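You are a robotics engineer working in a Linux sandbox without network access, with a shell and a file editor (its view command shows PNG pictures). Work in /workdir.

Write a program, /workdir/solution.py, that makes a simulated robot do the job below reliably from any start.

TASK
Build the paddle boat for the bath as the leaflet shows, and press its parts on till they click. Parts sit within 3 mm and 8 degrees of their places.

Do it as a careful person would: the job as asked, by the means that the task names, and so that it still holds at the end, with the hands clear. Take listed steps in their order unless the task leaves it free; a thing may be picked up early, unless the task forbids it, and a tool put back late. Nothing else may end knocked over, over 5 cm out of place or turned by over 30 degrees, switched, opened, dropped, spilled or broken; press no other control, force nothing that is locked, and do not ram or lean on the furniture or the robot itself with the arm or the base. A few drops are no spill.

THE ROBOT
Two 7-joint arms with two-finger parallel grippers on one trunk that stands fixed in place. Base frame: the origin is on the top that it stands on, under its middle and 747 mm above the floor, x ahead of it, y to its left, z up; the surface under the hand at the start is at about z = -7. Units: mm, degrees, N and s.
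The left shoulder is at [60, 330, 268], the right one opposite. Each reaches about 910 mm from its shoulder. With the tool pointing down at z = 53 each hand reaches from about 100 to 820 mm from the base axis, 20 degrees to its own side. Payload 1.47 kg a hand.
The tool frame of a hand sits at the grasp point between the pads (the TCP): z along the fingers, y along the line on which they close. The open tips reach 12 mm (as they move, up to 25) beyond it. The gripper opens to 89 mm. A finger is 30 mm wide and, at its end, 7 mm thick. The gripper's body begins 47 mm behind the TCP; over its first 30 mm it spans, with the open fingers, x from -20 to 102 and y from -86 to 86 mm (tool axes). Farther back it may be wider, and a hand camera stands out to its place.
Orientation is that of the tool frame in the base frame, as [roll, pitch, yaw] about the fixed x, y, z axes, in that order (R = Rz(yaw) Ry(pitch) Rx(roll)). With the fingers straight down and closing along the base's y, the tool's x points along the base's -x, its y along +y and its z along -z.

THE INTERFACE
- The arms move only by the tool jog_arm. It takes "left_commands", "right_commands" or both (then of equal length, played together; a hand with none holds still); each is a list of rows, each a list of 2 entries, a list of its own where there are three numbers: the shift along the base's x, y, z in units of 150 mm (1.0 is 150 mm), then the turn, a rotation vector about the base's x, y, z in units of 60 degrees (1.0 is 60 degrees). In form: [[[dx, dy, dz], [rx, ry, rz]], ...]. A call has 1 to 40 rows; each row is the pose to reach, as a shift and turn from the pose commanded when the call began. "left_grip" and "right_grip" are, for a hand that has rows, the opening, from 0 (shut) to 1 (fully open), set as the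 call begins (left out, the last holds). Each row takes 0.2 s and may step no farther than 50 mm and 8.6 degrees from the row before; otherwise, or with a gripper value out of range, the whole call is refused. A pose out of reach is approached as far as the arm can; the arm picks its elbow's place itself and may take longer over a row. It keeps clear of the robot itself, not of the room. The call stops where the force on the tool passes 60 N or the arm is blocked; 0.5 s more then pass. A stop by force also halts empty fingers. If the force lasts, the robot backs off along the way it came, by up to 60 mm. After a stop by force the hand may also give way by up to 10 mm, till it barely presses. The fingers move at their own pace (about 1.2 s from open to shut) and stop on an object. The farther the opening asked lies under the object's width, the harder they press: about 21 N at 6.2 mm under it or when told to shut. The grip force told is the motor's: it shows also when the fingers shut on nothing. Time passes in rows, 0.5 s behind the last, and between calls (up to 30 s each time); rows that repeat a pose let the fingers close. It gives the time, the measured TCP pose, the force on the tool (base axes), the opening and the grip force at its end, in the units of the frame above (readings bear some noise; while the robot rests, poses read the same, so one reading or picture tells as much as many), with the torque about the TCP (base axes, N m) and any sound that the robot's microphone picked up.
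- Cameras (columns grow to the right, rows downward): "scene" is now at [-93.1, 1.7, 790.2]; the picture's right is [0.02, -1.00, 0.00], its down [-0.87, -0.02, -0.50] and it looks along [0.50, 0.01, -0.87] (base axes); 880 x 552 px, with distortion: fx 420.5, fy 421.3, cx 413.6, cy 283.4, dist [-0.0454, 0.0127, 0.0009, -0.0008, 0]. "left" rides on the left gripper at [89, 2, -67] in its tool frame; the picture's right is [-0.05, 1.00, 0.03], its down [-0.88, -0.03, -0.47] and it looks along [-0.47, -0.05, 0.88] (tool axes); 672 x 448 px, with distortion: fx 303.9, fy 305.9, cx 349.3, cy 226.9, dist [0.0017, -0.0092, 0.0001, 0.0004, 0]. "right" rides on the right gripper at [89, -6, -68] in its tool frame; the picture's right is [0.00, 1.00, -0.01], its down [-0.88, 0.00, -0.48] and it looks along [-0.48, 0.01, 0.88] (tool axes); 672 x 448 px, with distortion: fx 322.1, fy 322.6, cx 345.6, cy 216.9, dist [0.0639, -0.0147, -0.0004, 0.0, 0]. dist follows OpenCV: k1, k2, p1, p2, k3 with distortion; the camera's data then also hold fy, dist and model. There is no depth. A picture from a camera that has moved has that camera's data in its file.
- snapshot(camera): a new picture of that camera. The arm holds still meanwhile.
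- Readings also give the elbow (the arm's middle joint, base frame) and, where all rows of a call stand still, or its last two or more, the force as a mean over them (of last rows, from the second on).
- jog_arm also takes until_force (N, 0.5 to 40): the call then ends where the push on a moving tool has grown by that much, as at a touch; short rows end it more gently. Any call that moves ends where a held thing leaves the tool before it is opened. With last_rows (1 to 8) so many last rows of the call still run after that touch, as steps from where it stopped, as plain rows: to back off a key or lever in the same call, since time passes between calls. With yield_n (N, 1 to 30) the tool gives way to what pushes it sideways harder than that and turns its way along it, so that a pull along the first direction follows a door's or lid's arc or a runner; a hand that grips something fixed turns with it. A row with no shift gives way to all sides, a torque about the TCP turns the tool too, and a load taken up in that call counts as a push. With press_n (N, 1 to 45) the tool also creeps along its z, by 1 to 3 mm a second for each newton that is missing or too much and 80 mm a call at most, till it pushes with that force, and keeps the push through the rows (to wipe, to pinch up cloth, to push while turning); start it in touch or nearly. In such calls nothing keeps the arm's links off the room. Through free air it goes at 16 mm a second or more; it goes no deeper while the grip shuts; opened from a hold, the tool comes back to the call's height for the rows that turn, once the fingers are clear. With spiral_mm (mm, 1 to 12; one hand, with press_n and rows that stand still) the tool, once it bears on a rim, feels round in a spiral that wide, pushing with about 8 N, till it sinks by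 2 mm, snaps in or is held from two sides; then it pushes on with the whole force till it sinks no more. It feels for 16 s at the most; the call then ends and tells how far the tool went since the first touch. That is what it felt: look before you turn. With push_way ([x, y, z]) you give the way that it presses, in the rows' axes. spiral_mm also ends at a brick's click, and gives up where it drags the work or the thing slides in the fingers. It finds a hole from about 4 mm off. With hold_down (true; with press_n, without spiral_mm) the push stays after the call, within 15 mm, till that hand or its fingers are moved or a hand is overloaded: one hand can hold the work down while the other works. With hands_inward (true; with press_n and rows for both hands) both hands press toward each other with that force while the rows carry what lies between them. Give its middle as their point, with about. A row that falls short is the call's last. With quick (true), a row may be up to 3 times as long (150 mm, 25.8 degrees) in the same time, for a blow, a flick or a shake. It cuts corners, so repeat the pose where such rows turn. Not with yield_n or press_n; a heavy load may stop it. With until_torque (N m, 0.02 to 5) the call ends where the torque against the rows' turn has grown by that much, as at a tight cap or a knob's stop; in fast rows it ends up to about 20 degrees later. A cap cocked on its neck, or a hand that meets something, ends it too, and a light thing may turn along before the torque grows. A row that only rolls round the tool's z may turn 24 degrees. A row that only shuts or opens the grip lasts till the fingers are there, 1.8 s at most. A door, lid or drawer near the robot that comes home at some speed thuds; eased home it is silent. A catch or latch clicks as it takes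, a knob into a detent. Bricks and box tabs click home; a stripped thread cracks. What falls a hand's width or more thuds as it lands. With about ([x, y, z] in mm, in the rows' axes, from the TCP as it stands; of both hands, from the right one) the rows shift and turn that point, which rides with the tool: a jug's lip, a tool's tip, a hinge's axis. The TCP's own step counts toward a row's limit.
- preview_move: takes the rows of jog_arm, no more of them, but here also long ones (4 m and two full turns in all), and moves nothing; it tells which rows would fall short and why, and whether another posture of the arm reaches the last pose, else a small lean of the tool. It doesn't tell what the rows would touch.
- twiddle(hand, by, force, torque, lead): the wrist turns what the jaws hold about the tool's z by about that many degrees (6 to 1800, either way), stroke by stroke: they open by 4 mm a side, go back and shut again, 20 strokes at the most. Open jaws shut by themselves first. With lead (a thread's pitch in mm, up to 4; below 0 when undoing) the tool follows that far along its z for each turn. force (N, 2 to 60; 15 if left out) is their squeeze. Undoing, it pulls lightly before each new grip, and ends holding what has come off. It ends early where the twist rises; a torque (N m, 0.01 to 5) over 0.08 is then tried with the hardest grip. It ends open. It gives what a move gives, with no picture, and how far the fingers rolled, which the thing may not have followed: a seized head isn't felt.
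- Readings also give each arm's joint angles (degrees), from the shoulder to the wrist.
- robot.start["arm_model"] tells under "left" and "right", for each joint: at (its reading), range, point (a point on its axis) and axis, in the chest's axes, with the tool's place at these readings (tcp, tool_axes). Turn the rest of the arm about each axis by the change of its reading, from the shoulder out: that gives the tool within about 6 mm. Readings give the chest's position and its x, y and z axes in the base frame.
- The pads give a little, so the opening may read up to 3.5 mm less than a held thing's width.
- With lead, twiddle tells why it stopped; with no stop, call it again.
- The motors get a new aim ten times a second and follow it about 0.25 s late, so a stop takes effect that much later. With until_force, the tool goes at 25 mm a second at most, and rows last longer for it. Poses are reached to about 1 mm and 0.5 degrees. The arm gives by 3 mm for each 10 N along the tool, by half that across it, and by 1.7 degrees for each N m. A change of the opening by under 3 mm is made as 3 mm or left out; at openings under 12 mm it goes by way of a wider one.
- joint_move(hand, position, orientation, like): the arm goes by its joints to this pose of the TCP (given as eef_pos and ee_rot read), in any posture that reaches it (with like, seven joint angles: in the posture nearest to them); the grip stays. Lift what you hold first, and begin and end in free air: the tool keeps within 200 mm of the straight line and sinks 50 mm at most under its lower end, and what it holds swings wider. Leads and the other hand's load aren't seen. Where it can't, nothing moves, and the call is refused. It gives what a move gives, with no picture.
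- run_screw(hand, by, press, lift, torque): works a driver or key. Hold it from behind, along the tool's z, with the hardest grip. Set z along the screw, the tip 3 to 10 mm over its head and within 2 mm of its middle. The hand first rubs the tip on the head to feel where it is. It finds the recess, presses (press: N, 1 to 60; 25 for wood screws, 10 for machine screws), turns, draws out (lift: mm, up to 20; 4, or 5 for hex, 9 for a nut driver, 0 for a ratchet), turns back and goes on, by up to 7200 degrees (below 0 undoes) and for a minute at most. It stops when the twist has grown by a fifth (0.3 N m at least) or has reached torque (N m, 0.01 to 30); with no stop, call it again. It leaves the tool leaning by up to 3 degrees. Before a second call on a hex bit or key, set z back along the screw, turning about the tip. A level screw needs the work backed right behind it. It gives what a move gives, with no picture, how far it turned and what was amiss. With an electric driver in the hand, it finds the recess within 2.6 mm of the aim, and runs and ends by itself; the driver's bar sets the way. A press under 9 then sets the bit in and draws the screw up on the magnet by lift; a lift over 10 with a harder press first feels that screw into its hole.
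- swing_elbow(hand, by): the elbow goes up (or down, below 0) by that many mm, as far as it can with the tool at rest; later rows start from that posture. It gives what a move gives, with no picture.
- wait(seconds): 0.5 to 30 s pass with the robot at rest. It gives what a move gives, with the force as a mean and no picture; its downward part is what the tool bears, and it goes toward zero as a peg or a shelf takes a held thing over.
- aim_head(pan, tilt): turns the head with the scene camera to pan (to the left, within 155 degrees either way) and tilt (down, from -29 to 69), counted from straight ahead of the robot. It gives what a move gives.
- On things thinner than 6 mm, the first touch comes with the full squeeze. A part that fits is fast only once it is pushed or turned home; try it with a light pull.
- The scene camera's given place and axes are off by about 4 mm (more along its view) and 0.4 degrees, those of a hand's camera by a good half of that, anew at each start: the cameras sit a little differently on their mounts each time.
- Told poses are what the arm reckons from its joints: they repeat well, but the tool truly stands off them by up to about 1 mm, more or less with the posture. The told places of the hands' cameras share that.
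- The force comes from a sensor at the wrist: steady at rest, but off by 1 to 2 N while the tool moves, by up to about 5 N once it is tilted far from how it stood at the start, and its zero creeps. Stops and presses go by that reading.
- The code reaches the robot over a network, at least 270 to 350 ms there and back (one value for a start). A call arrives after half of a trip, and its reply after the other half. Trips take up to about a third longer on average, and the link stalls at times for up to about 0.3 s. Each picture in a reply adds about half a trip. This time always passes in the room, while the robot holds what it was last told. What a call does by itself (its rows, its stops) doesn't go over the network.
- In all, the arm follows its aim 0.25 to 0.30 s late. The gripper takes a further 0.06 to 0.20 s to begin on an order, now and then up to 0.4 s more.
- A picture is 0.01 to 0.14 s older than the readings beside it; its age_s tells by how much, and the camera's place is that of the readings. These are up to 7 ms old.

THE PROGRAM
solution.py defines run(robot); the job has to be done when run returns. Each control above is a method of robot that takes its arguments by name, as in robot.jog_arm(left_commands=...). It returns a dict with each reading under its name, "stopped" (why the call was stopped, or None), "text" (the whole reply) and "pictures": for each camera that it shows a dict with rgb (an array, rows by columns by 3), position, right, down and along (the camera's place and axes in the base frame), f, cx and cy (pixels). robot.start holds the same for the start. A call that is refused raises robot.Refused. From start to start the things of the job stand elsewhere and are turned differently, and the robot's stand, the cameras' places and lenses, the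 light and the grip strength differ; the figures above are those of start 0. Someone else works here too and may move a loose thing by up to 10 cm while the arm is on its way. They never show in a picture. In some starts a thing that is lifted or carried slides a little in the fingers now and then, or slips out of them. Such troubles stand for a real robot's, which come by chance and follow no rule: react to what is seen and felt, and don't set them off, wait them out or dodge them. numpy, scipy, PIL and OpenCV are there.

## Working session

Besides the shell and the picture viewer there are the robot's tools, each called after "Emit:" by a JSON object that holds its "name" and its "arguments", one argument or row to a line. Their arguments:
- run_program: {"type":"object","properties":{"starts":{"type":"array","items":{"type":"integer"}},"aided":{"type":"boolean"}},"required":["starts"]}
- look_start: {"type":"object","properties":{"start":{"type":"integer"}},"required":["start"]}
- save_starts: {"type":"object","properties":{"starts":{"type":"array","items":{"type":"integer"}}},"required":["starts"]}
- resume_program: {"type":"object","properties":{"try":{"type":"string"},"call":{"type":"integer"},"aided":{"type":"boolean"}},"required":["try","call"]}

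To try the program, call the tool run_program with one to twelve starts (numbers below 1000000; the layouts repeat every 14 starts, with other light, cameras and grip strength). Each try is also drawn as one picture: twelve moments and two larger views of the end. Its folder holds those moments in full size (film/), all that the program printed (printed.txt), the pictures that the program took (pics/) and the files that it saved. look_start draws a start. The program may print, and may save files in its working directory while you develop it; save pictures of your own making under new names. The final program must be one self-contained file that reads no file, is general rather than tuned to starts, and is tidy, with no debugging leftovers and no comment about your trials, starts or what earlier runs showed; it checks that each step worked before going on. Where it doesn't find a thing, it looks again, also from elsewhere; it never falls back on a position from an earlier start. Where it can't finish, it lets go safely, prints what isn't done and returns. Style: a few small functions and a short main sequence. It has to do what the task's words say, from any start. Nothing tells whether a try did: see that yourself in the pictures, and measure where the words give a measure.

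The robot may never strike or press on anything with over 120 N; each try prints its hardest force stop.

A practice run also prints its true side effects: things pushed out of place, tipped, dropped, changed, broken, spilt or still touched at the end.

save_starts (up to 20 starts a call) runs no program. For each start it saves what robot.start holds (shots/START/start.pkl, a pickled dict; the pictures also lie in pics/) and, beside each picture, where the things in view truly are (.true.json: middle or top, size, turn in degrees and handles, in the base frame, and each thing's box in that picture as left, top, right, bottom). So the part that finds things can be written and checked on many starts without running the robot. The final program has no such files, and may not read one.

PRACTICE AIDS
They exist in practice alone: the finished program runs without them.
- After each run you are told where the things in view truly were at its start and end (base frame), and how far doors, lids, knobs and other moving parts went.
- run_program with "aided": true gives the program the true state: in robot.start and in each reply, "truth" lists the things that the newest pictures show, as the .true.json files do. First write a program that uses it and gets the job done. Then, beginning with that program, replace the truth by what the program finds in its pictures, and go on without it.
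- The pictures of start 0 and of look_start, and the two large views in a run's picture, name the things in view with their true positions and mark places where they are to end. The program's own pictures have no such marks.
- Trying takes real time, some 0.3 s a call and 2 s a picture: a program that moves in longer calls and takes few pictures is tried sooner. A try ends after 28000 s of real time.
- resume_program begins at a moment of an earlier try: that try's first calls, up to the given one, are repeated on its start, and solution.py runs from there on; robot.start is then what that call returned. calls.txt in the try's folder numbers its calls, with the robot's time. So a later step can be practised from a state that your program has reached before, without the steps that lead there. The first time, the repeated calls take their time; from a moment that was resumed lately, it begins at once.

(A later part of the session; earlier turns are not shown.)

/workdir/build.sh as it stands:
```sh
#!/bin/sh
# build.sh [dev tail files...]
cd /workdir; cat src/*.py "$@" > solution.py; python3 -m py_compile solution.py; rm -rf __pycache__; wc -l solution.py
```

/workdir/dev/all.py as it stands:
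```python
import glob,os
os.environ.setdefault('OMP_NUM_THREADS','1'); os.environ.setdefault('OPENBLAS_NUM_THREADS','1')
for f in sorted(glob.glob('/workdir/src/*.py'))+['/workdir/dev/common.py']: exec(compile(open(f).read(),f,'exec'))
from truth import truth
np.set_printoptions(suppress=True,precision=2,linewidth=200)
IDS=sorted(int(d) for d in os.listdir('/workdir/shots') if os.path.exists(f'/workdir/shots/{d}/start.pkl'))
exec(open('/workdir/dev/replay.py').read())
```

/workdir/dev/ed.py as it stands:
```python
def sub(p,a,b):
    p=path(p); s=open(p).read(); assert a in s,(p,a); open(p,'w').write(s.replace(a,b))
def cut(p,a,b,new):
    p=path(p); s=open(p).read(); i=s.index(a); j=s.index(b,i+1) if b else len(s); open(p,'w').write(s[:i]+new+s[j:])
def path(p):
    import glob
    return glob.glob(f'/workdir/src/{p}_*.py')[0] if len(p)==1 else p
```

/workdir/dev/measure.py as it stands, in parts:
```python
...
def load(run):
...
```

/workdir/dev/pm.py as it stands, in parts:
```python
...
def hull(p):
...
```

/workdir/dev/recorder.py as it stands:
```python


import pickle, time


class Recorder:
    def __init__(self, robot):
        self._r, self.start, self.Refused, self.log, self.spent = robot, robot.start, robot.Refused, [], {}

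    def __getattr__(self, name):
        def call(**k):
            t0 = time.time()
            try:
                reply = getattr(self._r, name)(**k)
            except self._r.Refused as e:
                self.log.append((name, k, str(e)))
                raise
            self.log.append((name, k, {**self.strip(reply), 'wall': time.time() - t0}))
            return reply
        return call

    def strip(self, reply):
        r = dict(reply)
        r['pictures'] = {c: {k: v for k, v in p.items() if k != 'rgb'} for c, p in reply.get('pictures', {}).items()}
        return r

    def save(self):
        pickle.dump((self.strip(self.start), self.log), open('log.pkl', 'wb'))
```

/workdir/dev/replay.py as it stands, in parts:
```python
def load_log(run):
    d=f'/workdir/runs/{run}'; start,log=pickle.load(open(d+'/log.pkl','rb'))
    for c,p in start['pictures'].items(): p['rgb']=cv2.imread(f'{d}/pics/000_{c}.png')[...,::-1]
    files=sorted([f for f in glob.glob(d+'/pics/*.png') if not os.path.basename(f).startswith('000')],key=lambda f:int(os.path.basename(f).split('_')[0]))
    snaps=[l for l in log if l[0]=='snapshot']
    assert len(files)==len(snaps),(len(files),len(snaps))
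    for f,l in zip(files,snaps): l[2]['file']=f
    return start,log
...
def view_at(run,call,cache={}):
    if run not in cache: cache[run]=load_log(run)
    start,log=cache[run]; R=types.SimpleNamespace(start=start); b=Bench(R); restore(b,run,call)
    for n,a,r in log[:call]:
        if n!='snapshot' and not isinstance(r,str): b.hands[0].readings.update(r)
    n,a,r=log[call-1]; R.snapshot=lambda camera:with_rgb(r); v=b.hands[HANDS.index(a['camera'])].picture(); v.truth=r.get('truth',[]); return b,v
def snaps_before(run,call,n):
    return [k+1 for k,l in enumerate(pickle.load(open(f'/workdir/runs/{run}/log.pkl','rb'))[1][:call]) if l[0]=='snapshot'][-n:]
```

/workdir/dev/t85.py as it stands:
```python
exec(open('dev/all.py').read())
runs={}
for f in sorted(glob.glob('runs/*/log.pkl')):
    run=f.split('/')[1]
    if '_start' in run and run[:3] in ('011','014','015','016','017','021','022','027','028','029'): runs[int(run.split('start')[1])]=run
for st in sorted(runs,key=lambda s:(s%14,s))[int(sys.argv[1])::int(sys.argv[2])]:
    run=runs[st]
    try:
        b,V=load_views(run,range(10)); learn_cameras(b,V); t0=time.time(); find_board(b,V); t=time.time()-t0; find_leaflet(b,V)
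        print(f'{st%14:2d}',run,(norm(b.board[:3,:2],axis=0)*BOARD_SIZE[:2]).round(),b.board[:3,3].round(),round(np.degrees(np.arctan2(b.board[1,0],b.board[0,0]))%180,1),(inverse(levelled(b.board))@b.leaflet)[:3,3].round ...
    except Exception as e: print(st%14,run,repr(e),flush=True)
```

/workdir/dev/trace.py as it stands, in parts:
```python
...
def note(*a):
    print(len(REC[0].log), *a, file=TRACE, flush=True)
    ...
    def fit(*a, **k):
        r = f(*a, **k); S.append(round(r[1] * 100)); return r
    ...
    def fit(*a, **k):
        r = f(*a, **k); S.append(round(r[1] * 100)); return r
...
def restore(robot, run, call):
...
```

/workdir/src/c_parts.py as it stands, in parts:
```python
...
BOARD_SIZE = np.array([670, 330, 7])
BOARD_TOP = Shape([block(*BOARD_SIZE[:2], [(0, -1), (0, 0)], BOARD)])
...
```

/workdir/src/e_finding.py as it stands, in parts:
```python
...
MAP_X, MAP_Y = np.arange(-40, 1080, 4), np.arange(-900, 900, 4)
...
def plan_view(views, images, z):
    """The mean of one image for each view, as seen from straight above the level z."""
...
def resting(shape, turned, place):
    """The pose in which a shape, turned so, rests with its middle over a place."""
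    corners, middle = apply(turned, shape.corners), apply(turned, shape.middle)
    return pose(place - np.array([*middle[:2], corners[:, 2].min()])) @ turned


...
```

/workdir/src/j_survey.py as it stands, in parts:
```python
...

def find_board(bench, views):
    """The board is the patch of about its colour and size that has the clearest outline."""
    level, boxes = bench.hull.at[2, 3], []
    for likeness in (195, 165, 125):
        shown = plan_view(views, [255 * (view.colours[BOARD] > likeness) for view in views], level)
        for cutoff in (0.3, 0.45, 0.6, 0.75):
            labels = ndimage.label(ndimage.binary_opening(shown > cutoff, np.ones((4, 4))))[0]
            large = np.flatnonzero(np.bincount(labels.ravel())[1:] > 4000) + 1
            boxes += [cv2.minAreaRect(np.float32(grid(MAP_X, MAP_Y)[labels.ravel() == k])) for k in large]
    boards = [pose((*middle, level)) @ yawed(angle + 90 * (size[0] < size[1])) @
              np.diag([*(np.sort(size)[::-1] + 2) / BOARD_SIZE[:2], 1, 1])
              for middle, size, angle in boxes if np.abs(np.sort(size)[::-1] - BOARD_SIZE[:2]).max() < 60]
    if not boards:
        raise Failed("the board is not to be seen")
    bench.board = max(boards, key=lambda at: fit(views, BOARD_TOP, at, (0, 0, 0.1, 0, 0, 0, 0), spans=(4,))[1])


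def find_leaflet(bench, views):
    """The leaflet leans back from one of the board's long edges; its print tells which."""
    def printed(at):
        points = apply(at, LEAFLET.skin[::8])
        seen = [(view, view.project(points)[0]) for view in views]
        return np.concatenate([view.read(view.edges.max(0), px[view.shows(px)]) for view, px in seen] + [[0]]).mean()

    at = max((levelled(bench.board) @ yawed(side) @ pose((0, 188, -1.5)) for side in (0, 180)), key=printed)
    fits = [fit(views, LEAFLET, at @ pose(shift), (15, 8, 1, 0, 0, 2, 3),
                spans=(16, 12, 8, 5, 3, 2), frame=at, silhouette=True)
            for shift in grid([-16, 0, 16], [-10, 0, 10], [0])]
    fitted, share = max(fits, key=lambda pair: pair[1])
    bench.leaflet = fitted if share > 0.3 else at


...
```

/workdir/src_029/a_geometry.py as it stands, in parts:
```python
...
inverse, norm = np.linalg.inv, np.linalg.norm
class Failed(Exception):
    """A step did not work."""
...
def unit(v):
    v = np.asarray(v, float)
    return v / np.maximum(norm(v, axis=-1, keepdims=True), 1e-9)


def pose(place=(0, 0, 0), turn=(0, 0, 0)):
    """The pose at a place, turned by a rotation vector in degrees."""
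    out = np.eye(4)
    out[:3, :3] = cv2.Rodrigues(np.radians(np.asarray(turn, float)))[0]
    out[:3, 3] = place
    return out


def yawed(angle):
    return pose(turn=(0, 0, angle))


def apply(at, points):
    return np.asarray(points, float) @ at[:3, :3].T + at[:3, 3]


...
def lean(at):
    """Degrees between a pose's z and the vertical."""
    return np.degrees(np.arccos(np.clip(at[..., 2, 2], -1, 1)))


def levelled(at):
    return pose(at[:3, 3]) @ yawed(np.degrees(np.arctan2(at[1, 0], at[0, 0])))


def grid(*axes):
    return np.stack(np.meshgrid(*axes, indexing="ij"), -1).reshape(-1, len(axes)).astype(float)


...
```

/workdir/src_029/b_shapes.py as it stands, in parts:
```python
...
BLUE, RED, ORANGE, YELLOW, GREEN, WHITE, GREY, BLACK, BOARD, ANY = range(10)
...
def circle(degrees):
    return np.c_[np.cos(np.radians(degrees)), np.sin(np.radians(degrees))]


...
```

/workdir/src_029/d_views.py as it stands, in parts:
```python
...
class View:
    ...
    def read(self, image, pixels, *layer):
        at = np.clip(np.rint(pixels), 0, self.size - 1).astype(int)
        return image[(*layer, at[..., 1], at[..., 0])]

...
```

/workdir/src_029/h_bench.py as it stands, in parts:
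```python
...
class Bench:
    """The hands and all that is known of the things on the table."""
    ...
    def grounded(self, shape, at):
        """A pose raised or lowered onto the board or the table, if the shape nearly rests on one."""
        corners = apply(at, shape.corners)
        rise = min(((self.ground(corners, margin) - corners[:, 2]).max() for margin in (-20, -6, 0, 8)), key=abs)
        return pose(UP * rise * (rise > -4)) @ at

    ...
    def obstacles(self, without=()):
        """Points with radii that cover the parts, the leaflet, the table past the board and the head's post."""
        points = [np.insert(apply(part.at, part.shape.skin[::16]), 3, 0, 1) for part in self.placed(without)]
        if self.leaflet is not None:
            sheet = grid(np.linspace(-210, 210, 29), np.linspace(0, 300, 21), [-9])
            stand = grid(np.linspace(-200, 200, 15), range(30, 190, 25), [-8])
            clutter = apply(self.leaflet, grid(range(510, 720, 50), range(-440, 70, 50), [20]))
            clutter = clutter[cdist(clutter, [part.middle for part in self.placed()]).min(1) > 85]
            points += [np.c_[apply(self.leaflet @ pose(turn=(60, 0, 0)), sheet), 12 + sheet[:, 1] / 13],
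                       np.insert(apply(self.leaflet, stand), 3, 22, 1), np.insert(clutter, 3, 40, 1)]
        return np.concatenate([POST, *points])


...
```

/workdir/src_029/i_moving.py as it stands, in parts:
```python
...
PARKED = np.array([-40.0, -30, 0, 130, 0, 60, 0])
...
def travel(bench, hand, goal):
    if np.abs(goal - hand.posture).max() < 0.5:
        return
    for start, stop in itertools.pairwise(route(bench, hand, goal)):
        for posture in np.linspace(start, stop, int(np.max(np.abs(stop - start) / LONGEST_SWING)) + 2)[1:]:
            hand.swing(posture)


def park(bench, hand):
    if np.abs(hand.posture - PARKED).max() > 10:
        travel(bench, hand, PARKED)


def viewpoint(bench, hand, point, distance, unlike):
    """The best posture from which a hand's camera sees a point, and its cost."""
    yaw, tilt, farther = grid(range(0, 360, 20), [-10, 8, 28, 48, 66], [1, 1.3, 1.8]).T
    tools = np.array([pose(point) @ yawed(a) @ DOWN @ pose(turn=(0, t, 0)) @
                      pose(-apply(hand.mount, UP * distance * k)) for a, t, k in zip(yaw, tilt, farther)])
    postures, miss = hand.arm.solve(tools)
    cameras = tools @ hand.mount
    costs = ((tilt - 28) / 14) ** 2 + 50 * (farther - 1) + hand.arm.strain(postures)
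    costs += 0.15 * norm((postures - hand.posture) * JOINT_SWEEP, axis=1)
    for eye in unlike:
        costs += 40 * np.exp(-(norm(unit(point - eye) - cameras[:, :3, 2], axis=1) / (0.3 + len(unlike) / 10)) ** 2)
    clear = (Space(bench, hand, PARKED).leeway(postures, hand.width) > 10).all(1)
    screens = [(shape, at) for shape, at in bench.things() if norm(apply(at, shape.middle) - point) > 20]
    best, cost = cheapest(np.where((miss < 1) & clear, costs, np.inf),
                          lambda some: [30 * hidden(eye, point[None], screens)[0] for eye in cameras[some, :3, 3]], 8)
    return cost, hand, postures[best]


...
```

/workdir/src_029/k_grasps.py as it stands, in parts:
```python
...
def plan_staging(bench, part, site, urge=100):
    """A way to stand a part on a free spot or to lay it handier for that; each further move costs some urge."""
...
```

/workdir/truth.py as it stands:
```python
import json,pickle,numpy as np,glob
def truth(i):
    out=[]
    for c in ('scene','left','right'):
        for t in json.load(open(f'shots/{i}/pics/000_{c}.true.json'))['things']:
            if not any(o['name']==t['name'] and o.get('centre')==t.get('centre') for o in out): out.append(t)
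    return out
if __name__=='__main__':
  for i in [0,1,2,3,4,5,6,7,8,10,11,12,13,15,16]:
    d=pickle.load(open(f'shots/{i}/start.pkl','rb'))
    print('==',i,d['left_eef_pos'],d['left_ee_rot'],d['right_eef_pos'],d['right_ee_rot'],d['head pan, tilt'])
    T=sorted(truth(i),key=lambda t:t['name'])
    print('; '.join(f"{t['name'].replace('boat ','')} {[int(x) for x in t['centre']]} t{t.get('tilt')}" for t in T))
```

View /workdir/v/a.png

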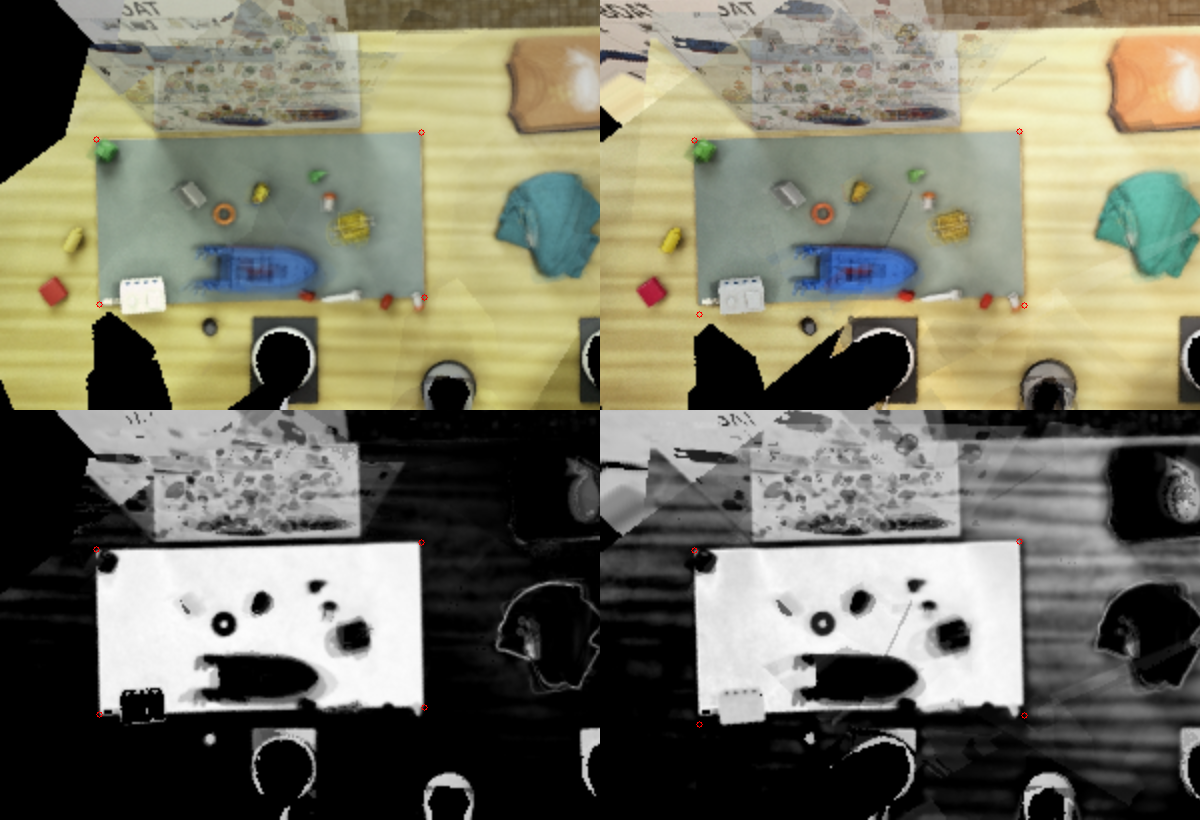

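```bash
cd /workdir; cat > /tmp/e.py <<'E'
exec(open('dev/ed.py').read())
cut('j','def find_board','def find_leaflet','''def board_patches(views, level):
    """Stretched poses of the board that cover the patches of about its colour and size."""
    for likeness in (195, 165, 125):
        shown = plan_view(views, [255 * (view.colours[BOARD] > likeness) for view in views], level)
        for cutoff in (0.3, 0.45, 0.6, 0.75):
            labels = ndimage.label(ndimage.binary_opening(shown > cutoff, np.ones((4, 4))))[0].ravel()
            for label in np.flatnonzero(np.bincount(labels)[1:] > 4000) + 1:
                middle, size, angle = cv2.minAreaRect(np.float32(grid(MAP_X, MAP_Y)[labels == label]))
                stretch = (np.sort(size)[::-1] + 2) / BOARD_SIZE[:2]
                if np.abs(stretch - 1).max() < 0.15:
                    yield pose((*middle, level)) @ yawed(angle + 90 * (size[0] < size[1])) @ np.diag([*stretch, 1, 1])


def find_board(bench, views):
    """Takes the patch with the clearest outline for the board, and trims it to its edges."""
    def clarity(at):
        return fit(views, BOARD_TOP, at, (0, 0, 0.1, 0, 0, 0, 0), spans=(4,))[1]

    board = max(board_patches(views, bench.hull.at[2, 3]), key=clarity, default=None)
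    if board is None:
        raise Failed("the board is not to be seen")
    for side in circle(range(0, 360, 90)):
        board = max((board @ pose((*side * out / 2, 0)) @ np.diag([*1 + np.abs(side) * out / BOARD_SIZE[:2], 1, 1])
                     for out in range(-24, 10, 3)), key=clarity)
    bench.board = board


''')
E
python3 /tmp/e.py; (python3 dev/t85.py 0 2 > /tmp/a0 2>&1 & python3 dev/t85.py 1 2 > /tmp/a1 2>&1; wait); sort /tmp/a0 /tmp/a1
```

```text
 0 028_start0 [687. 311.] [518. 102.   1.] 10.3 [ 10. 188.  -3.] 2.2s
 0 029_start84 [691. 314.] [519. 102.  -0.] 10.3 [ 14. 188.  -1.] 2.1s
 1 022_start29 [675. 327.] [422. 291.   6.] 77.5 [  13. -186.   -4.] 2.3s
 1 027_start43 [672. 323.] [420. 290.   9.] 77.7 [  12. -185.   -2.] 2.1s
 1 028_start1 [671. 323.] [421. 290.   8.] 77.7 [  14. -185.   -3.] 2.2s
 2 011_start2 [672. 335.] [530.  15.   5.] 1.3 [ -3. 197.  -0.] 2.1s
 2 015_start16 [670. 333.] [528.  17.   5.] 1.2 [ -7. 198.  -1.] 2.1s
 2 027_start30 [670. 339.] [530.  11.   5.] 1.2 [ -4. 202.  -2.] 2.3s
 2 029_start44 [670. 333.] [528.  14.   6.] 1.3 [ -2. 198.  -1.] 2.1s
 3 022_start31 [668. 312.] [328. 365.   5.] 88.0 [  -9. -190.   -0.] 2.1s
 3 029_start45 [668. 315.] [330. 368.   2.] 88.3 [ -12. -188.   -1.] 2.1s
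 4 014_start4 [671. 338.] [440. 129.  -4.] 13.6 [ -6. 175.   1.] 2.1s
 4 027_start46 [667. 336.] [439. 127.  -1.] 13.5 [ -6. 176.  -3.] 2.3s
 4 028_start32 [670. 335.] [439. 128.   0.] 13.8 [ -1. 175.  -2.] 2.2s
 4 029_start60 [673. 339.] [440. 129.  -5.] 13.7 [ -2. 178.   1.] 2.3s
 5 021_start19 [662. 335.] [357. 349.   6.] 85.8 [  11. -184.   -2.] 2.2s
 5 027_start33 [661. 334.] [357. 350.   5.] 85.9 [   7. -183.   -1.] 2.3s
 6 022_start34 [647. 335.] [529. -89.   2.] 165.2 [   3. -187.   -6.] 2.6s
 6 027_start48 [641. 331.] [528. -87.   5.] 165.0 [  -4. -188.   -2.] 2.1s
 7 028_start21 [653. 330.] [342. 381.   2.] 91.6 [  -1. -178.    0.] 2.1s
 7 029_start49 [650. 331.] [342. 378.   3.] 91.2 [   3. -177.   -1.] 2.0s
 8 022_start22 [688. 318.] [ 573. -101.    1.] 169.4 [  13. -190.   -3.] 2.3s
 8 029_start50 [691. 320.] [573. -99.  -3.] 169.5 [  14. -191.    4.] 2.2s
10 027_start38 [648. 333.] [411. 329.   4.] 81.2 [  28. -188.   -1.] 2.4s
10 029_start52 [648. 334.] [411. 326.   3.] 80.7 [  29. -189.   -0.] 2.2s
11 022_start25 [657. 325.] [319. 394.   9.] 93.2 [   7. -180.   -2.] 2.0s
11 027_start39 [660. 330.] [319. 394.   5.] 93.3 [   8. -184.   -1.] 2.1s
12 027_start40 [693. 333.] [502. 108.   5.] 13.9 [ 27. 179.  -1.] 2.4s
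13 022_start27 [659. 318.] [317. 371.  -2.] 93.2 [ -16. -181.   -0.] 2.0s
13 029_start55 [658. 319.] [317. 371.  -1.] 92.9 [ -17. -182.   -1.] 2.1s
```

```bash
cd /workdir; tail -30 runs/029_start45/trace.txt | cut -c1-220; cat dev/trace.py | head -120; cat > dev/t86.py <<'E'
exec(open('dev/all.py').read())
run='029_start45'
ims=[]
for c in snaps_before(run,845,6):
    b,v=view_at(run,c); ims.append(v.rgb[...,::-1]); print(c,[t for t in v.truth if t['name'] in('roof','leaflet')])
cv2.imwrite('v/a.png',np.vstack([np.hstack(ims[:3]),np.hstack(ims[3:])]))
E
python3 dev/t86.py
```

```text
716      jog l [-0.1  0.7  3.4] [ 0.2 -0.2 -0.1] -> [384.3 225.4 155.1] F [-0.3  0.  -0.4] 41.7  
717    follow_held ring 0.48 [-0.3 -0.   1.8] [ 0. -0.  0.] err [ 0.4  0.3 -1.8] lean 0/7
717    fit_boat 0.76 [76, 76, 76] [0.  0.2 0. ] [ 0.  0. -0.] err [-0.1 -0.   1. ] lean 0/0
717    aim [384.6 225.8 100.2] True
719      jog l [ -0.4  -0.  -49.8] [0.2 0.  0.1] -> [384.7 227.3 100.8] F [-0.2  0.  -0.3] 41.7  
724    fit_boat 0.76 [76, 76, 76] [0.2 0.7 0. ] [0. 0. 0.] err [ 0.1 -0.3  1. ] lean 0/0
724    check_seated ring 0.77 [ 0.1  1.  -1. ] [0. 0. 0.] err [ 0.8  0.  -0.5] lean 0/0
724 CHECKPOINT crown
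729 TAKE crown left cost 14 (1,3) lean 0/0 w 27.9 [379.1 574.1   9. ] L0 -> [384.7 227.  106.5] L0 t 1632.8
731    grip_part crown 0.88 [ 0.2 -0.1  0. ] [0. 0. 0.] err [ 0.3 -0.   1. ] lean 0/0
739    follow_held crown 0.70 [-0.4 -0.  -0.1] [ 0. -0. -0.] err [ 0.5 -0.2  0.2] lean 0/0
739    fit_boat 0.71 [71, 71, 71] [0.1 0.  0. ] [ 0.  0. -0.] err [ 0.2 -0.3  1. ] lean 0/0
740      jog l [  0.6   0.2 -58.3] [-0.  -0.  -0.1] -> [385.3 227.  153.6] F [-0.1 -0.4 -0.3] 28.3  
741    follow_held crown 0.76 [ 0.  0. -0.] [ 0. -0. -0.] err [ 0.2 -0.   0.7] lean 0/0
741    fit_boat 0.71 [71, 71, 71] [-0.4 -0.1  0. ] [0. 0. 0.] err [-0.2 -0.4  1. ] lean 0/0
741    aim [384.5 226.5 136.6] True
743      jog l [ 0.1  0.2 -9.9] [-0.1 -0.  -0. ] -> [384.4 226.4 142. ] F [-0.5 -0.2  0.4] 28.3  stopped in row 5 (left hand): the force 
744 SPIRAL [385.1 226.5 136.3] [-0.8 -0.1  0.7] 3.0 snap ''
750    fit_boat 0.76 [76, 76, 76] [ 0.9 -0.3  0. ] [ 0.   0.  -0.1] err [ 0.7 -0.7  1. ] lean 0/0
750 CHECKPOINT roof
756 TAKE roof left cost 14 (1,3) lean 0/0 w 44.6 [485.  667.9   8.5] L0 -> [386.  185.   92.9] L0 t 1685.9
759    grip_part roof 0.59 [-0.4  0.4  0. ] [0. 0. 0.] err [0.6 0.3 0.5] lean 0/0
768 FAILED the left arm is held up ['__enter__', 'holding', 'travel', 'swing']
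777    fit_boat 0.72 [72, 72, 72] [-0.2 -0.1  0. ] [ 0.  0. -0.] err [ 0.5 -0.7  1. ] lean 0/0
777 CHECKPOINT roof
791    settle roof 0.00 [0. 0. 0.] [-0. -0.  0.] err [-92.9  15.3  -7. ] lean 1/56
791    settle roof 0.00 [0. 0. 0.] [0. 0. 0.] err [-92.8  15.5  -7. ] lean 0/56
795    search roof 7 0.41 err [ 4.8 -0.1 -3.1] lean 71/56
824    search roof 13 0.50 err [ 4.8 -0.2 -2.6] lean 74/56
840    settle roof 0.51 [-3.5  0.2 -0.2] [ 0.6 12.5 -0.5] err [ 1.8  0.  -1.4] lean 62/56


import sys, traceback
np.set_printoptions(suppress=True, precision=1, linewidth=200)
TRACE = open('trace.txt', 'w'); REC = []
NAMES={'boat hull':'hull','ballast block':'ballast','paddle wheel':'wheel','life ring':'ring','boat cabin':'cabin','axle clip':'clip','deck vent':'vent','wheelhouse':'wheelhouse','smokestack':'stack','wheelhouse roof':'roof','smokestack crown':'crown','duck captain':'duck','boat mast':'mast','boat flag':'flag'}
def note(*a):
    print(len(REC[0].log), *a, file=TRACE, flush=True)
def after(name, tell):
    f = globals()[name]
    def g(*a, **k):
        r = f(*a, **k); tell(r, *a, **k); return r
    globals()[name] = g
def before(name, tell):
    f = globals()[name]
    def g(*a, **k):
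        tell(*a, **k); return f(*a, **k)
    globals()[name] = g
def off(name, shape, at):
    T = next((r.get('truth', []) for n, a, r in REC[0].log[::-1] if n == 'snapshot'), [])
    c = apply(at, shape.middle * [name != 'duck', 1, 1]); ts = [t for t in T if NAMES.get(t['name']) == name and 'centre' in t]
    if not ts: return ''
    t = min(ts, key=lambda t: norm(c - t['centre'])); return f"err {c - t['centre']} lean {lean(at):.0f}/{t.get('tilt')}"
def told_refine(r, views, shape, at, *a, **k):
    who = sys._getframe(2).f_code.co_name
    if who in ('grip_part', 'fit_boat', 'settle', 'check_seated'):
        name = next((p.name for p in BENCH[0].parts if p.shape is shape), 'hull'); shape = BENCH[0].hull.shape if name == 'hull' else shape
        d, t = between(at, r.at @ np.diag([1 / norm(r.at[:3, 0])] * 3 + [1]))
        if who != 'settle' or r.share < 0.55 or norm(d) > 1.5: note('  ', who, name, f'{r.share:.2f}', d, t, off(name, shape, r.at))
after('refine', told_refine)
def told_fit(r, views, shape, at, *a, **k):
    who = sys._getframe(3).f_code.co_name
    if 0:
        name = next((p.name for p in BENCH[0].parts if p.shape is shape), '?'); m = pose(shape.middle); d, t = between(at @ m, r[0] @ m); T = views[0].tool[:3, :3]
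        note('  ', who, name, f'{r[1]:.2f}', d @ T, t @ T, off(name, shape, at))
after('fit', told_fit)
_fh = follow_held
def follow_held(b, h, v):
    global fit
    at, S, f = v.tool @ inverse(h.grasp), [], fit
    def fit(*a, **k):
        r = f(*a, **k); S.append(round(r[1] * 100)); return r
    try: _fh(b, h, v)
    finally:
        fit = f; now = v.tool @ inverse(h.grasp); d, t = between(at, now)
        note('  ', 'follow_held', h.held.name, f'{max(S) / 100:.2f}', d @ v.tool[:3, :3], t @ v.tool[:3, :3], off(h.held.name, h.held.shape, now))
def told_take(b, p, plan):
    note('TAKE', p.name, plan.hand.name, f'cost {plan.cost:.0f} ({plan.pick.cost:.0f},{plan.place.cost:.0f}) lean {lean(-plan.pick.tool):.0f}/{lean(-plan.place.tool):.0f} w {plan.width:.1f}', p.middle, f'L{lean(p.at):.0f} ->', plan.goal[:3, 3], f'L{lean(plan.goal):.0f}', 't', plan.hand.readings['t'])
before('grip_part', told_take)
before('check_grip', lambda h, w: abs(h.width - w) > 1.5 and note('   width', h.width))
def told_aim(r, b, h, n):
    f = sys._getframe(2)
    if f.f_code.co_name == 'slide_on': note('   aim', f.f_locals['over'](0)[:3, 3], r)
    if f.f_code.co_name == 'astray': note('   astray', (f.f_locals['over'](0) - h.tool)[:3, 3], r)
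after('take_aim', told_aim)
_fb = fit_boat
def fit_boat(b, *a, **k):
    global fit
    at, S, f = b.hull.at, [], fit
    def fit(*a, **k):
        r = f(*a, **k); S.append(round(r[1] * 100)); return r
    try: return _fb(b, *a, **k)
    finally:
        fit = f; note('   fit_boat', f'{max(S) / 100:.2f}', S, *between(at, b.hull.at), off('hull', b.hull.shape, b.hull.at))
after('wheel_slide', lambda r, b: note('   WHEEL', round(r, 1), off('wheel', b.wheel.shape, b.wheel.at)))
after('search', lambda r, b, v, p, l: (r.share < SURE or len(l) > 1) and note('   search', p.name, len(v), f'{r.share:.2f}', r.at is not None and off(p.name, p.shape, r.at)))
before('hand_over', lambda b, p: note('   HANDOVER'))
_jog = Hand.jog
def jog(s, shift=(0, 0, 0), turn=(0, 0, 0), **k):
    r = _jog(s, shift, turn, **k); who = [f.name for f in traceback.extract_stack()[-4:]]
    heard = REC[0].log[-1][2].get('heard')
    if 'press_n' in k: note('SPIRAL', s.tool[:3, 3], s.force, REC[0].log[-1][2]['t'] - REC[0].log[-2][2]['t'], heard or '', repr(REC[0].log[-1][2]['text'].split('t: ')[0][:400]))
    elif r or heard or 'press' in who or ('slide_on' in who and 'until_force' in k): note('     jog', s.name[0], np.array(shift), np.array(turn), '->', s.tool[:3, 3], 'F', s.force, s.width, heard or '', (r or '')[:40])
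    return r
Hand.jog = jog
BENCH = []; FAILS = []; LIMIT = [99]
_init = Bench.__init__
def init(s, robot):
    _init(s, robot); BENCH[:] = [s]
Bench.__init__ = init
def fail_init(s, text):
    note('FAILED', text, [f.name for f in traceback.extract_stack()[-5:-1] if f.name != 'g']); Exception.__init__(s, text)
    if 'no place' not in text: FAILS.append(text); print(len(REC[0].log), text[:80])
Failed.__init__ = fail_init
STATES = {}
def checkpoint(b, tag):
    note('CHECKPOINT', tag)
    STATES[len(REC[0].log)] = copy.deepcopy((b.scale, b.board, b.leaflet, [(p.at, p.mounted) for p in b.parts], [(h.told_mount, h.mount, h.tint) for h in b.hands]))
    pickle.dump(STATES, open('states.pkl', 'wb')); REC[0].save()
    if len(FAILS) >= LIMIT[0]: raise Enough()
class Enough(BaseException): pass
before('mount', lambda b, p: checkpoint(b, p.name))
before('press_home', lambda b, p: note('   HOME'))
after('feel_level', lambda r, b: note('   level', off('hull', b.hull.shape, b.hull.at)))
before('place_hull', lambda b: checkpoint(b, 'hull'))

def restore(robot, run, call):
    start, log = pickle.load(open(f'/workdir/runs/{run}/log.pkl', 'rb')); first = dict(start)
    for c, p in start['pictures'].items(): p['rgb'] = np.zeros((448, 672, 3), np.uint8)
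    robot.start = first; b = Bench(robot)
    for n, a, r in log[:call]:
        if n != 'snapshot' and not isinstance(r, str): b.hands[0].readings.update(r)
    robot.log[:] = log[:call]; pickle.dump((run, call), open('resumed.pkl', 'wb'))
    s, b.board, b.leaflet, parts, hands = pickle.load(open(f'/workdir/runs/{run}/states.pkl', 'rb'))[call]
    b.move_boat(parts[0][0] @ np.diag([s] * 3 + [1]))
    for p, (a, m) in zip(b.parts, parts): p.at, p.mounted = a, m
    for h, v in zip(b.hands, hands): h.told_mount, h.mount, h.tint = v
    return b
def traced(body, limit=99):
    def go(robot):
        robot = Recorder(robot); REC[:] = [robot]; LIMIT[0] = limit; t0 = time.time()
        try:
            body(robot)
        except Enough:
            print('enough')
        finally:
            robot.save(); print('wall', round(time.time() - t0), 'cpu', round(time.process_time()), 'MB', __import__('resource').getrusage(0).ru_maxrss // 1024)
    return go
824 []
827 []
830 []
832 []
836 []
840 []
```

View /workdir/v/a.png

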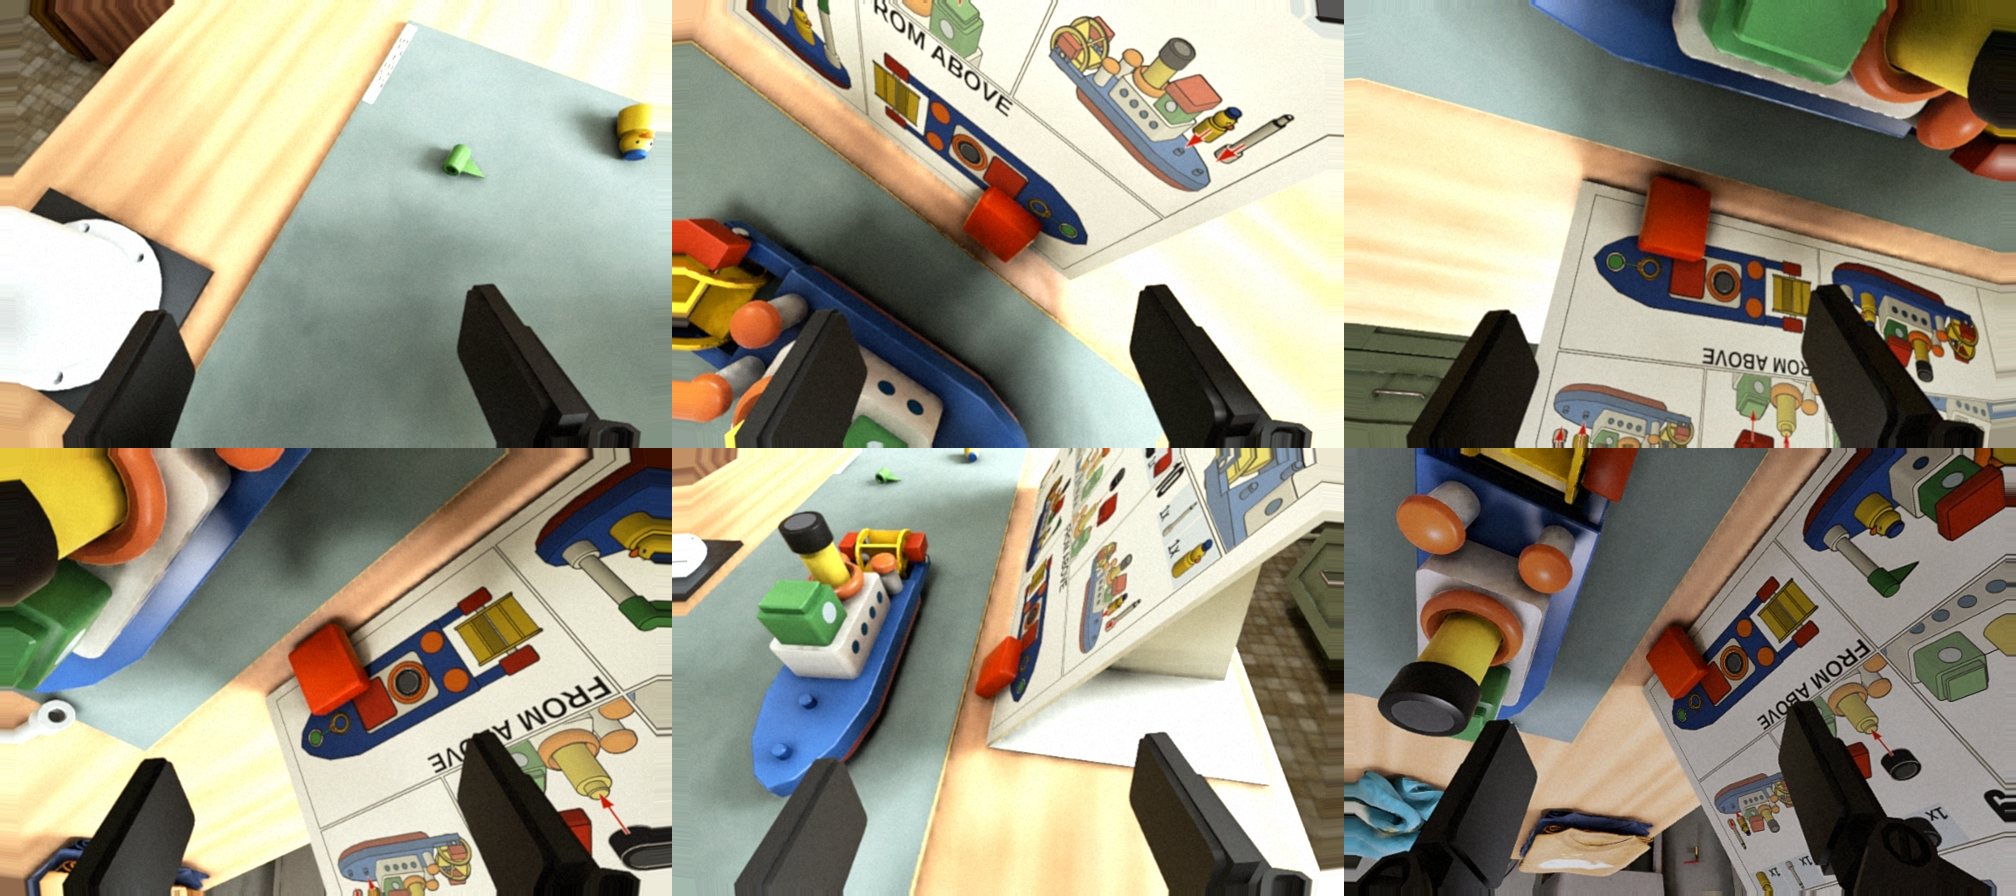

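```bash
cd /workdir; cat > dev/t86.py <<'E'
# parts at the leaflet's foot
exec(open('dev/all.py').read())
def bench_of(run,call=None):
    start,log=load_log(run); b=Bench(types.SimpleNamespace(start=start)); restore(b,run,call); return b
def leaning(b,p,turn,x):
    at=resting(p.shape,levelled(b.leaflet)@turn,[*apply(b.leaflet,(x,0,0))[:2],b.board[2,3]-7])
    c=apply(inverse(b.leaflet@pose(turn=(60,0,0))),apply(at,p.shape.corners))
    at=pose(unit(b.leaflet[:3,1])*c[:,2].min()/0.866)@at
    return b.grounded(p.shape,at)
cases={'roof':[pose(turn=(58,0,0)),pose(turn=(58,0,0))@yawed(90),pose(turn=(238,0,0))],'ring':[pose(turn=(58,0,0))],'crown':[pose(turn=(58,0,0)),pose(turn=(238,0,0))],
 'vent':[pose(turn=(0,83.5,0))],'stack':[pose(turn=(0,90,0))],'mast':[pose(turn=(0,94.7,0))],'duck':[pose(turn=(0,98,0))@yawed(180)],'clip':[pose(),pose(turn=(90,0,0)),pose(turn=(-90,0,0))],'flag':[pose(turn=(0,90,0))@yawed(97),pose(turn=(0,90,0))@yawed(200)],'wheelhouse':[pose(turn=(58,0,0))]}
for run in sys.argv[1:]:
    S=pickle.load(open(f'runs/{run}/states.pkl','rb'))
    for name,turns in cases.items():
        b=bench_of(run); k=[p.name for p in b.parts].index(name)
        calls=[c for c in S if not S[c][3][k][1]]; restore(b,run,max(calls)); p=b.parts[k]; out=[]
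        for turn in turns:
            for x in (-120,150):
                p.at=leaning(b,p,turn,x); t0=time.time(); plan=plan_staging(b,p,b.hull.at,85)
                out.append(f'{plan.cost:.0f}'+(f'/{lean(-plan.pick.tool):.0f}>L{lean(plan.goal):.0f}' if plan.hand else ''))
        print(run,name,*out,flush=True)
E
python3 dev/t86.py 029_start45 > /tmp/a0 2>&1 &
sleep 8; cat > /tmp/e.py <<'E'
exec(open('dev/ed.py').read())
sub('h','np.linspace(0, 300, 21), [-9])','np.linspace(0, 300, 21), [-11])')
sub('h','12 + sheet[:, 1] / 13],','np.maximum(4 + sheet[:, 1] / 9, 9)],')
sub('dev/trace.py',"    note('TAKE'","    if plan.hand: note('TAKE'")
E
python3 /tmp/e.py; python3 dev/t86.py 029_start45 > /tmp/a1 2>&1; wait; cat /tmp/a0 /tmp/a1
```

```text
029_start45 roof 67/48>L0 inf 57/38>L0 inf 188/38>L122 inf
029_start45 ring inf inf
029_start45 crown 53/8>L0 inf 186/8>L122 inf
029_start45 vent 164/7>L84 267/7>L84
029_start45 stack 111/0>L90 120/0>L90
029_start45 mast inf inf
029_start45 duck inf inf
029_start45 clip 41/0>L0 54/0>L0 119/0>L90 128/0>L90 119/0>L90 137/0>L90
029_start45 flag 222/57>L90 inf 90/10>L90 120/22>L90
029_start45 wheelhouse 20/38>L0 30/28>L0
029_start45 roof 28/38>L0 55/2>L0 28/38>L0 65/2>L0 157/8>L122 165/2>L122
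029_start45 ring 57/58>L0 inf
029_start45 crown 36/8>L0 inf 161/8>L122 inf
029_start45 vent 157/21>L84 243/31>L84
029_start45 stack 101/10>L90 111/0>L90
029_start45 mast inf inf
029_start45 duck 119/21>L98 inf
029_start45 clip 31/10>L0 47/0>L0 106/10>L90 121/0>L90 107/10>L90 121/0>L90
029_start45 flag 169/3>L90 inf 44/28>L0 48/28>L0
029_start45 wheelhouse 17/38>L0 24/28>L0
```

```bash
cd /workdir; cat dev/t74.py dev/t82.py dev/tail_x.py dev/tail_all.py; grep -n -A12 HANDOVER runs/029_start55/trace.txt | cut -c1-200 | head -40; grep CHECKPOINT runs/029_start55/trace.txt | tail -3
```

```text
__name__='x'; exec(open('dev/t24.py').read())
for i in map(int,sys.argv[1:]):
    b=load_bench(i); site=choose_site(b); b.hull.at=site; out=[f'== {i}']
    for p in b.parts[1:-1]: p.at=b.seat(p); p.mounted=True
    p=b.parts[-1]; p.at=b.grounded(p.shape,p.at); out.append(str(p.middle.round())+f' crowd {crowding(b,p,site):.0f}')
    for k in range(3):
        t0=time.time(); c,g,t=least(plan_handover(b,h,p) for h in b.hands)
        out.append(f'{g.hand.name} {c:.0f} ({g.pick.cost:.0f},{g.place.cost:.0f},{t.pick.cost:.0f},{t.place.cost:.0f}) {time.time()-t0:.0f}s')
        if c<200:
            sp=Space(b,t.hand,g.place.above); q=t.hand.arm.solve(t.pick.tool[None],t.pick.above)[0]
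            A=g.hand.arm.balls(g.place.above,24)[0]; B=t.hand.arm.balls(q,20)[0]; D=cdist(A[:,:3],B[:,:3])-A[:,3:]-B[:,3]; D[-7:,-7:]=999
            out.append(f'{t.goal[:2,3].round()} dir {g.place.tool[:2,2].round(1)} {g.place.above.round()} {t.pick.above.round()} gap {D.min():.0f}'); break
        out.append(do(b,p,plan_staging(b,p,site,85),'~',t0))
    print('; '.join(out),flush=True)
exec(open('dev/all.py').read())
run='029_start55'; b,v=view_at(run,853); start,log=load_log(run)
for stop in (853,861,865):
    for n,a,r in log[:stop]:
        if n!='snapshot' and not isinstance(r,str): b.hands[0].readings.update(r)
    h=b.hands[0]; sp=Space(b,h,h.other.posture)
    print(stop,h.posture,h.tool[:3,2],h.tool[:3,0],'\n',sp.leeway(np.linspace(h.posture,PARKED,21)[:12],h.width))
    for z in (40,110,210): q=h.arm.solve(pose(UP*z)@h.tool[None],h.posture); print(z,q,sp.leeway(q[0],h.width))
CASES = [('022_start25', 220, 2), ('022_start21', 348, 1), ('022_start29', 787, 1), ('022_start32', 547, 1)]
def body(robot):
    def when(c): return [r for n, a, r in pickle.load(open(f'/workdir/runs/{c[0]}/log.pkl', 'rb'))[1][:c[1]] if n != 'snapshot' and not isinstance(r, str)][-1]
    t = robot.wait(seconds=0.5)['t']
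    name, call, n = min(CASES, key=lambda c: abs(when(c)['t'] - t)); print(name, t)
    b = restore(robot, name, call)
    for p in [p for p in b.parts[1:] if not p.mounted][:n]:
        if p.at is not None and p.middle[2] > 60: p.at = resting(p.shape, p.at, [*p.middle[:2], b.board[2, 3]])
        persist(b, mount, p)
run = traced(body, 6)
run = traced(run, 12)
297:842    HANDOVER
298-842 TAKE flag left cost 0 (3,2) lean 2/90 w 25.8 [418.  353.    9.1] L91 -> [442.9  75.9 215.1] L0 t 1813.2
299-844    grip_part flag 0.79 [-0.  -0.5  0. ] [0. 0. 0.] err [-0.1 -0.5  1.1] lean 91/90
300-853    follow_held flag 0.67 [-1.1  0.2  1. ] [-0.  -0.  -0.2] err [-0.2 -1.2 -0.6] lean 0/1
301-861 FAILED no free way for the left arm ['park', 'travel', 'route', 'route']
302-862      jog r [0 0 0] [0 0 0] -> [465.4  63.6 245. ] F [-0.6 -0.3  0.4] 19.9 thud 
303-865 FAILED no free way for the left arm ['park', 'travel', 'route', 'route']
304-865 FAILED no free way for the left arm ['park', 'travel', 'route', 'route']
305-865 FAILED no free way for the left arm ['park', 'travel', 'route', 'route']
306-865 FAILED no free way for the left arm ['park', 'travel', 'route', 'route']
307-865 FAILED no free way for the left arm ['park', 'travel', 'route', 'route']
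308-865 FAILED no free way for the left arm ['<module>', 'go', 'run', 'persist']
309-865 FAILED no free way for the left arm ['park', 'travel', 'route', 'route']
705 CHECKPOINT duck
757 CHECKPOINT mast
835 CHECKPOINT flag
```

```bash
cd /workdir; cat > /tmp/e.py <<'E'
exec(open('dev/ed.py').read())
cut('i','def park','def viewpoint','''def park(bench, hand):
    """Folds an arm away to its side, after the other one if that is in its way."""
    if np.abs(hand.posture - PARKED).max() > 10:
        try:
            travel(bench, hand, PARKED)
        except Failed:
            for each in (hand.other, hand):
                travel(bench, each, PARKED)


''')
sub('dev/tail_x.py',"CASES = [('022_start25', 220, 2), ('022_start21', 348, 1), ('022_start29', 787, 1), ('022_start32', 547, 1)]","CASES = [('029_start55', 835, 1), ('029_start45', 777, 1)]")
E
python3 /tmp/e.py; ./build.sh dev/recorder.py dev/trace.py dev/tail_x.py
```

```text
2122 solution.py
```

Emit:
{"name": "resume_program", "arguments": {
  "try": "029_start55",
  "call": 835,
  "aided": true
}}

```text
start 55: the program ran to its end; ended at 1934 s after 66 calls; force stops 0; side effects: none; picture: runs/030_start55/film.png
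truly, at the start (base frame, mm): boat hull middle [238.0, 361.0, 24.0], turned -75.0 degrees; ballast block middle [82.0, 588.0, 9.0], turned 13.0 degrees; paddle wheel middle [195.0, 103.0, 29.0], turned -127.0 degrees; life ring middle [441.0, 480.0, 5.0], turned 162.0 degrees; boat cabin middle [210.0, 567.0, 21.0], turned 118.0 degrees; axle clip middle [136.0, 399.0, 0.0], turned -83.0 degrees; axle clip middle [299.0, 80.0, 7.0], turned 159.0 degrees; deck vent middle [325.0, 417.0, 10.0], turned 40.0 degrees; deck vent middle [447.0, 259.0, 10.0], turned -138.0 degrees; wheelhouse middle [121.0, 712.0, 10.0], turned -38.0 degrees; smokestack middle [395.0, 625.0, 12.0], turned 180.0 degrees; wheelhouse roof middle [320.0, 689.0, 7.0], turned 75.0 degrees; smokestack crown middle [158.0, 452.0, 7.0], turned -69.0 degrees; duck captain middle [417.0, 160.0, 12.0], turned -86.0 degrees; boat mast middle [408.0, 20.0, 5.0], turned -74.0 degrees; boat flag middle [418.0, 353.0, 8.0], turned 150.0 degrees
truly, at the end (base frame, mm): boat hull middle [287.0, 133.0, 24.0], turned 91.0 degrees; paddle wheel middle [288.0, 11.0, 36.0], turned -89.0 degrees; life ring middle [287.0, 110.0, 79.0], turned -86.0 degrees; boat cabin middle [287.0, 133.0, 59.0], turned 91.0 degrees; axle clip middle [325.0, 13.0, 50.0], turned -89.0 degrees; axle clip middle [252.0, 12.0, 50.0], turned -90.0 degrees; deck vent middle [264.0, 67.0, 56.0], turned -135.0 degrees; deck vent middle [312.0, 67.0, 56.0], turned -130.0 degrees; wheelhouse middle [287.0, 157.0, 90.0], turned 91.0 degrees; smokestack middle [287.0, 110.0, 98.0], turned -11.0 degrees; wheelhouse roof middle [287.0, 157.0, 108.0], turned -89.0 degrees; smokestack crown middle [287.0, 110.0, 124.0], turned -159.0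 degrees; duck captain middle [286.0, 204.0, 62.0], turned 91.0 degrees; boat mast middle [285.0, 244.0, 81.0], turned 51.0 degrees; boat flag middle [286.0, 232.0, 126.0], turned 91.0 degrees; bath boat board middle [316.0, 370.0, -4.0], turned -87.0 degrees
029_start55 1801.2
861 no free way for the left arm
wall 149 cpu 18 MB 405
```

Emit:
{"name": "resume_program", "arguments": {
  "try": "029_start45",
  "call": 777,
  "aided": true
}}

```text
start 45: the program ran to its end; ended at 2011 s after 119 calls; force stops 0; side effects: none; picture: runs/031_start45/film.png
truly, at the start (base frame, mm): boat hull middle [271.0, 365.0, 23.0], turned -99.0 degrees; ballast block middle [191.0, 428.0, 16.0], turned 170.0 degrees; paddle wheel middle [377.0, 138.0, 28.0], turned 170.0 degrees; life ring middle [479.0, 574.0, 7.0], turned 74.0 degrees; boat cabin middle [446.0, 416.0, 20.0], turned 107.0 degrees; axle clip middle [214.0, 161.0, 8.0], turned -121.0 degrees; axle clip middle [269.0, -3.0, 2.0], turned 122.0 degrees; deck vent middle [333.0, 198.0, 11.0], turned -21.0 degrees; deck vent middle [232.0, 94.0, 11.0], turned -105.0 degrees; wheelhouse middle [350.0, 689.0, 17.0], turned -179.0 degrees; smokestack middle [240.0, 776.0, 6.0], turned -13.0 degrees; wheelhouse roof middle [484.0, 668.0, 8.0], turned -21.0 degrees; smokestack crown middle [379.0, 574.0, 8.0], turned 71.0 degrees; duck captain middle [319.0, 292.0, 12.0], turned -136.0 degrees; boat mast middle [402.0, 8.0, 6.0], turned -101.0 degrees; boat flag middle [434.0, 204.0, 9.0], turned -165.0 degrees
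truly, at the end (base frame, mm): boat hull middle [385.0, 206.0, 23.0], turned -89.0 degrees; paddle wheel middle [385.0, 315.0, 34.0], turned 91.0 degrees; life ring middle [385.0, 227.0, 73.0], turned -138.0 degrees; boat cabin middle [385.0, 206.0, 56.0], turned -89.0 degrees; axle clip middle [416.0, 316.0, 47.0], turned -88.0 degrees; axle clip middle [351.0, 315.0, 47.0], turned 89.0 degrees; deck vent middle [406.0, 266.0, 53.0], turned -17.0 degrees; deck vent middle [363.0, 265.0, 53.0], turned 99.0 degrees; wheelhouse middle [385.0, 185.0, 83.0], turned 90.0 degrees; smokestack middle [385.0, 227.0, 90.0], turned -46.0 degrees; wheelhouse roof middle [385.0, 185.0, 99.0], turned 91.0 degrees; smokestack crown middle [385.0, 227.0, 114.0], turned -28.0 degrees; duck captain middle [409.0, 649.0, 12.0], turned -76.0 degrees; boat mast middle [402.0, 8.0, 6.0], turned -101.0 degrees; boat flag middle [292.0, 563.0, 6.0], turned 173.0 degrees; bath boat board middle [329.0, 367.0, -2.0], turned -92.0 degrees
029_start45 1733.2
wall 279 cpu 75 MB 430
```

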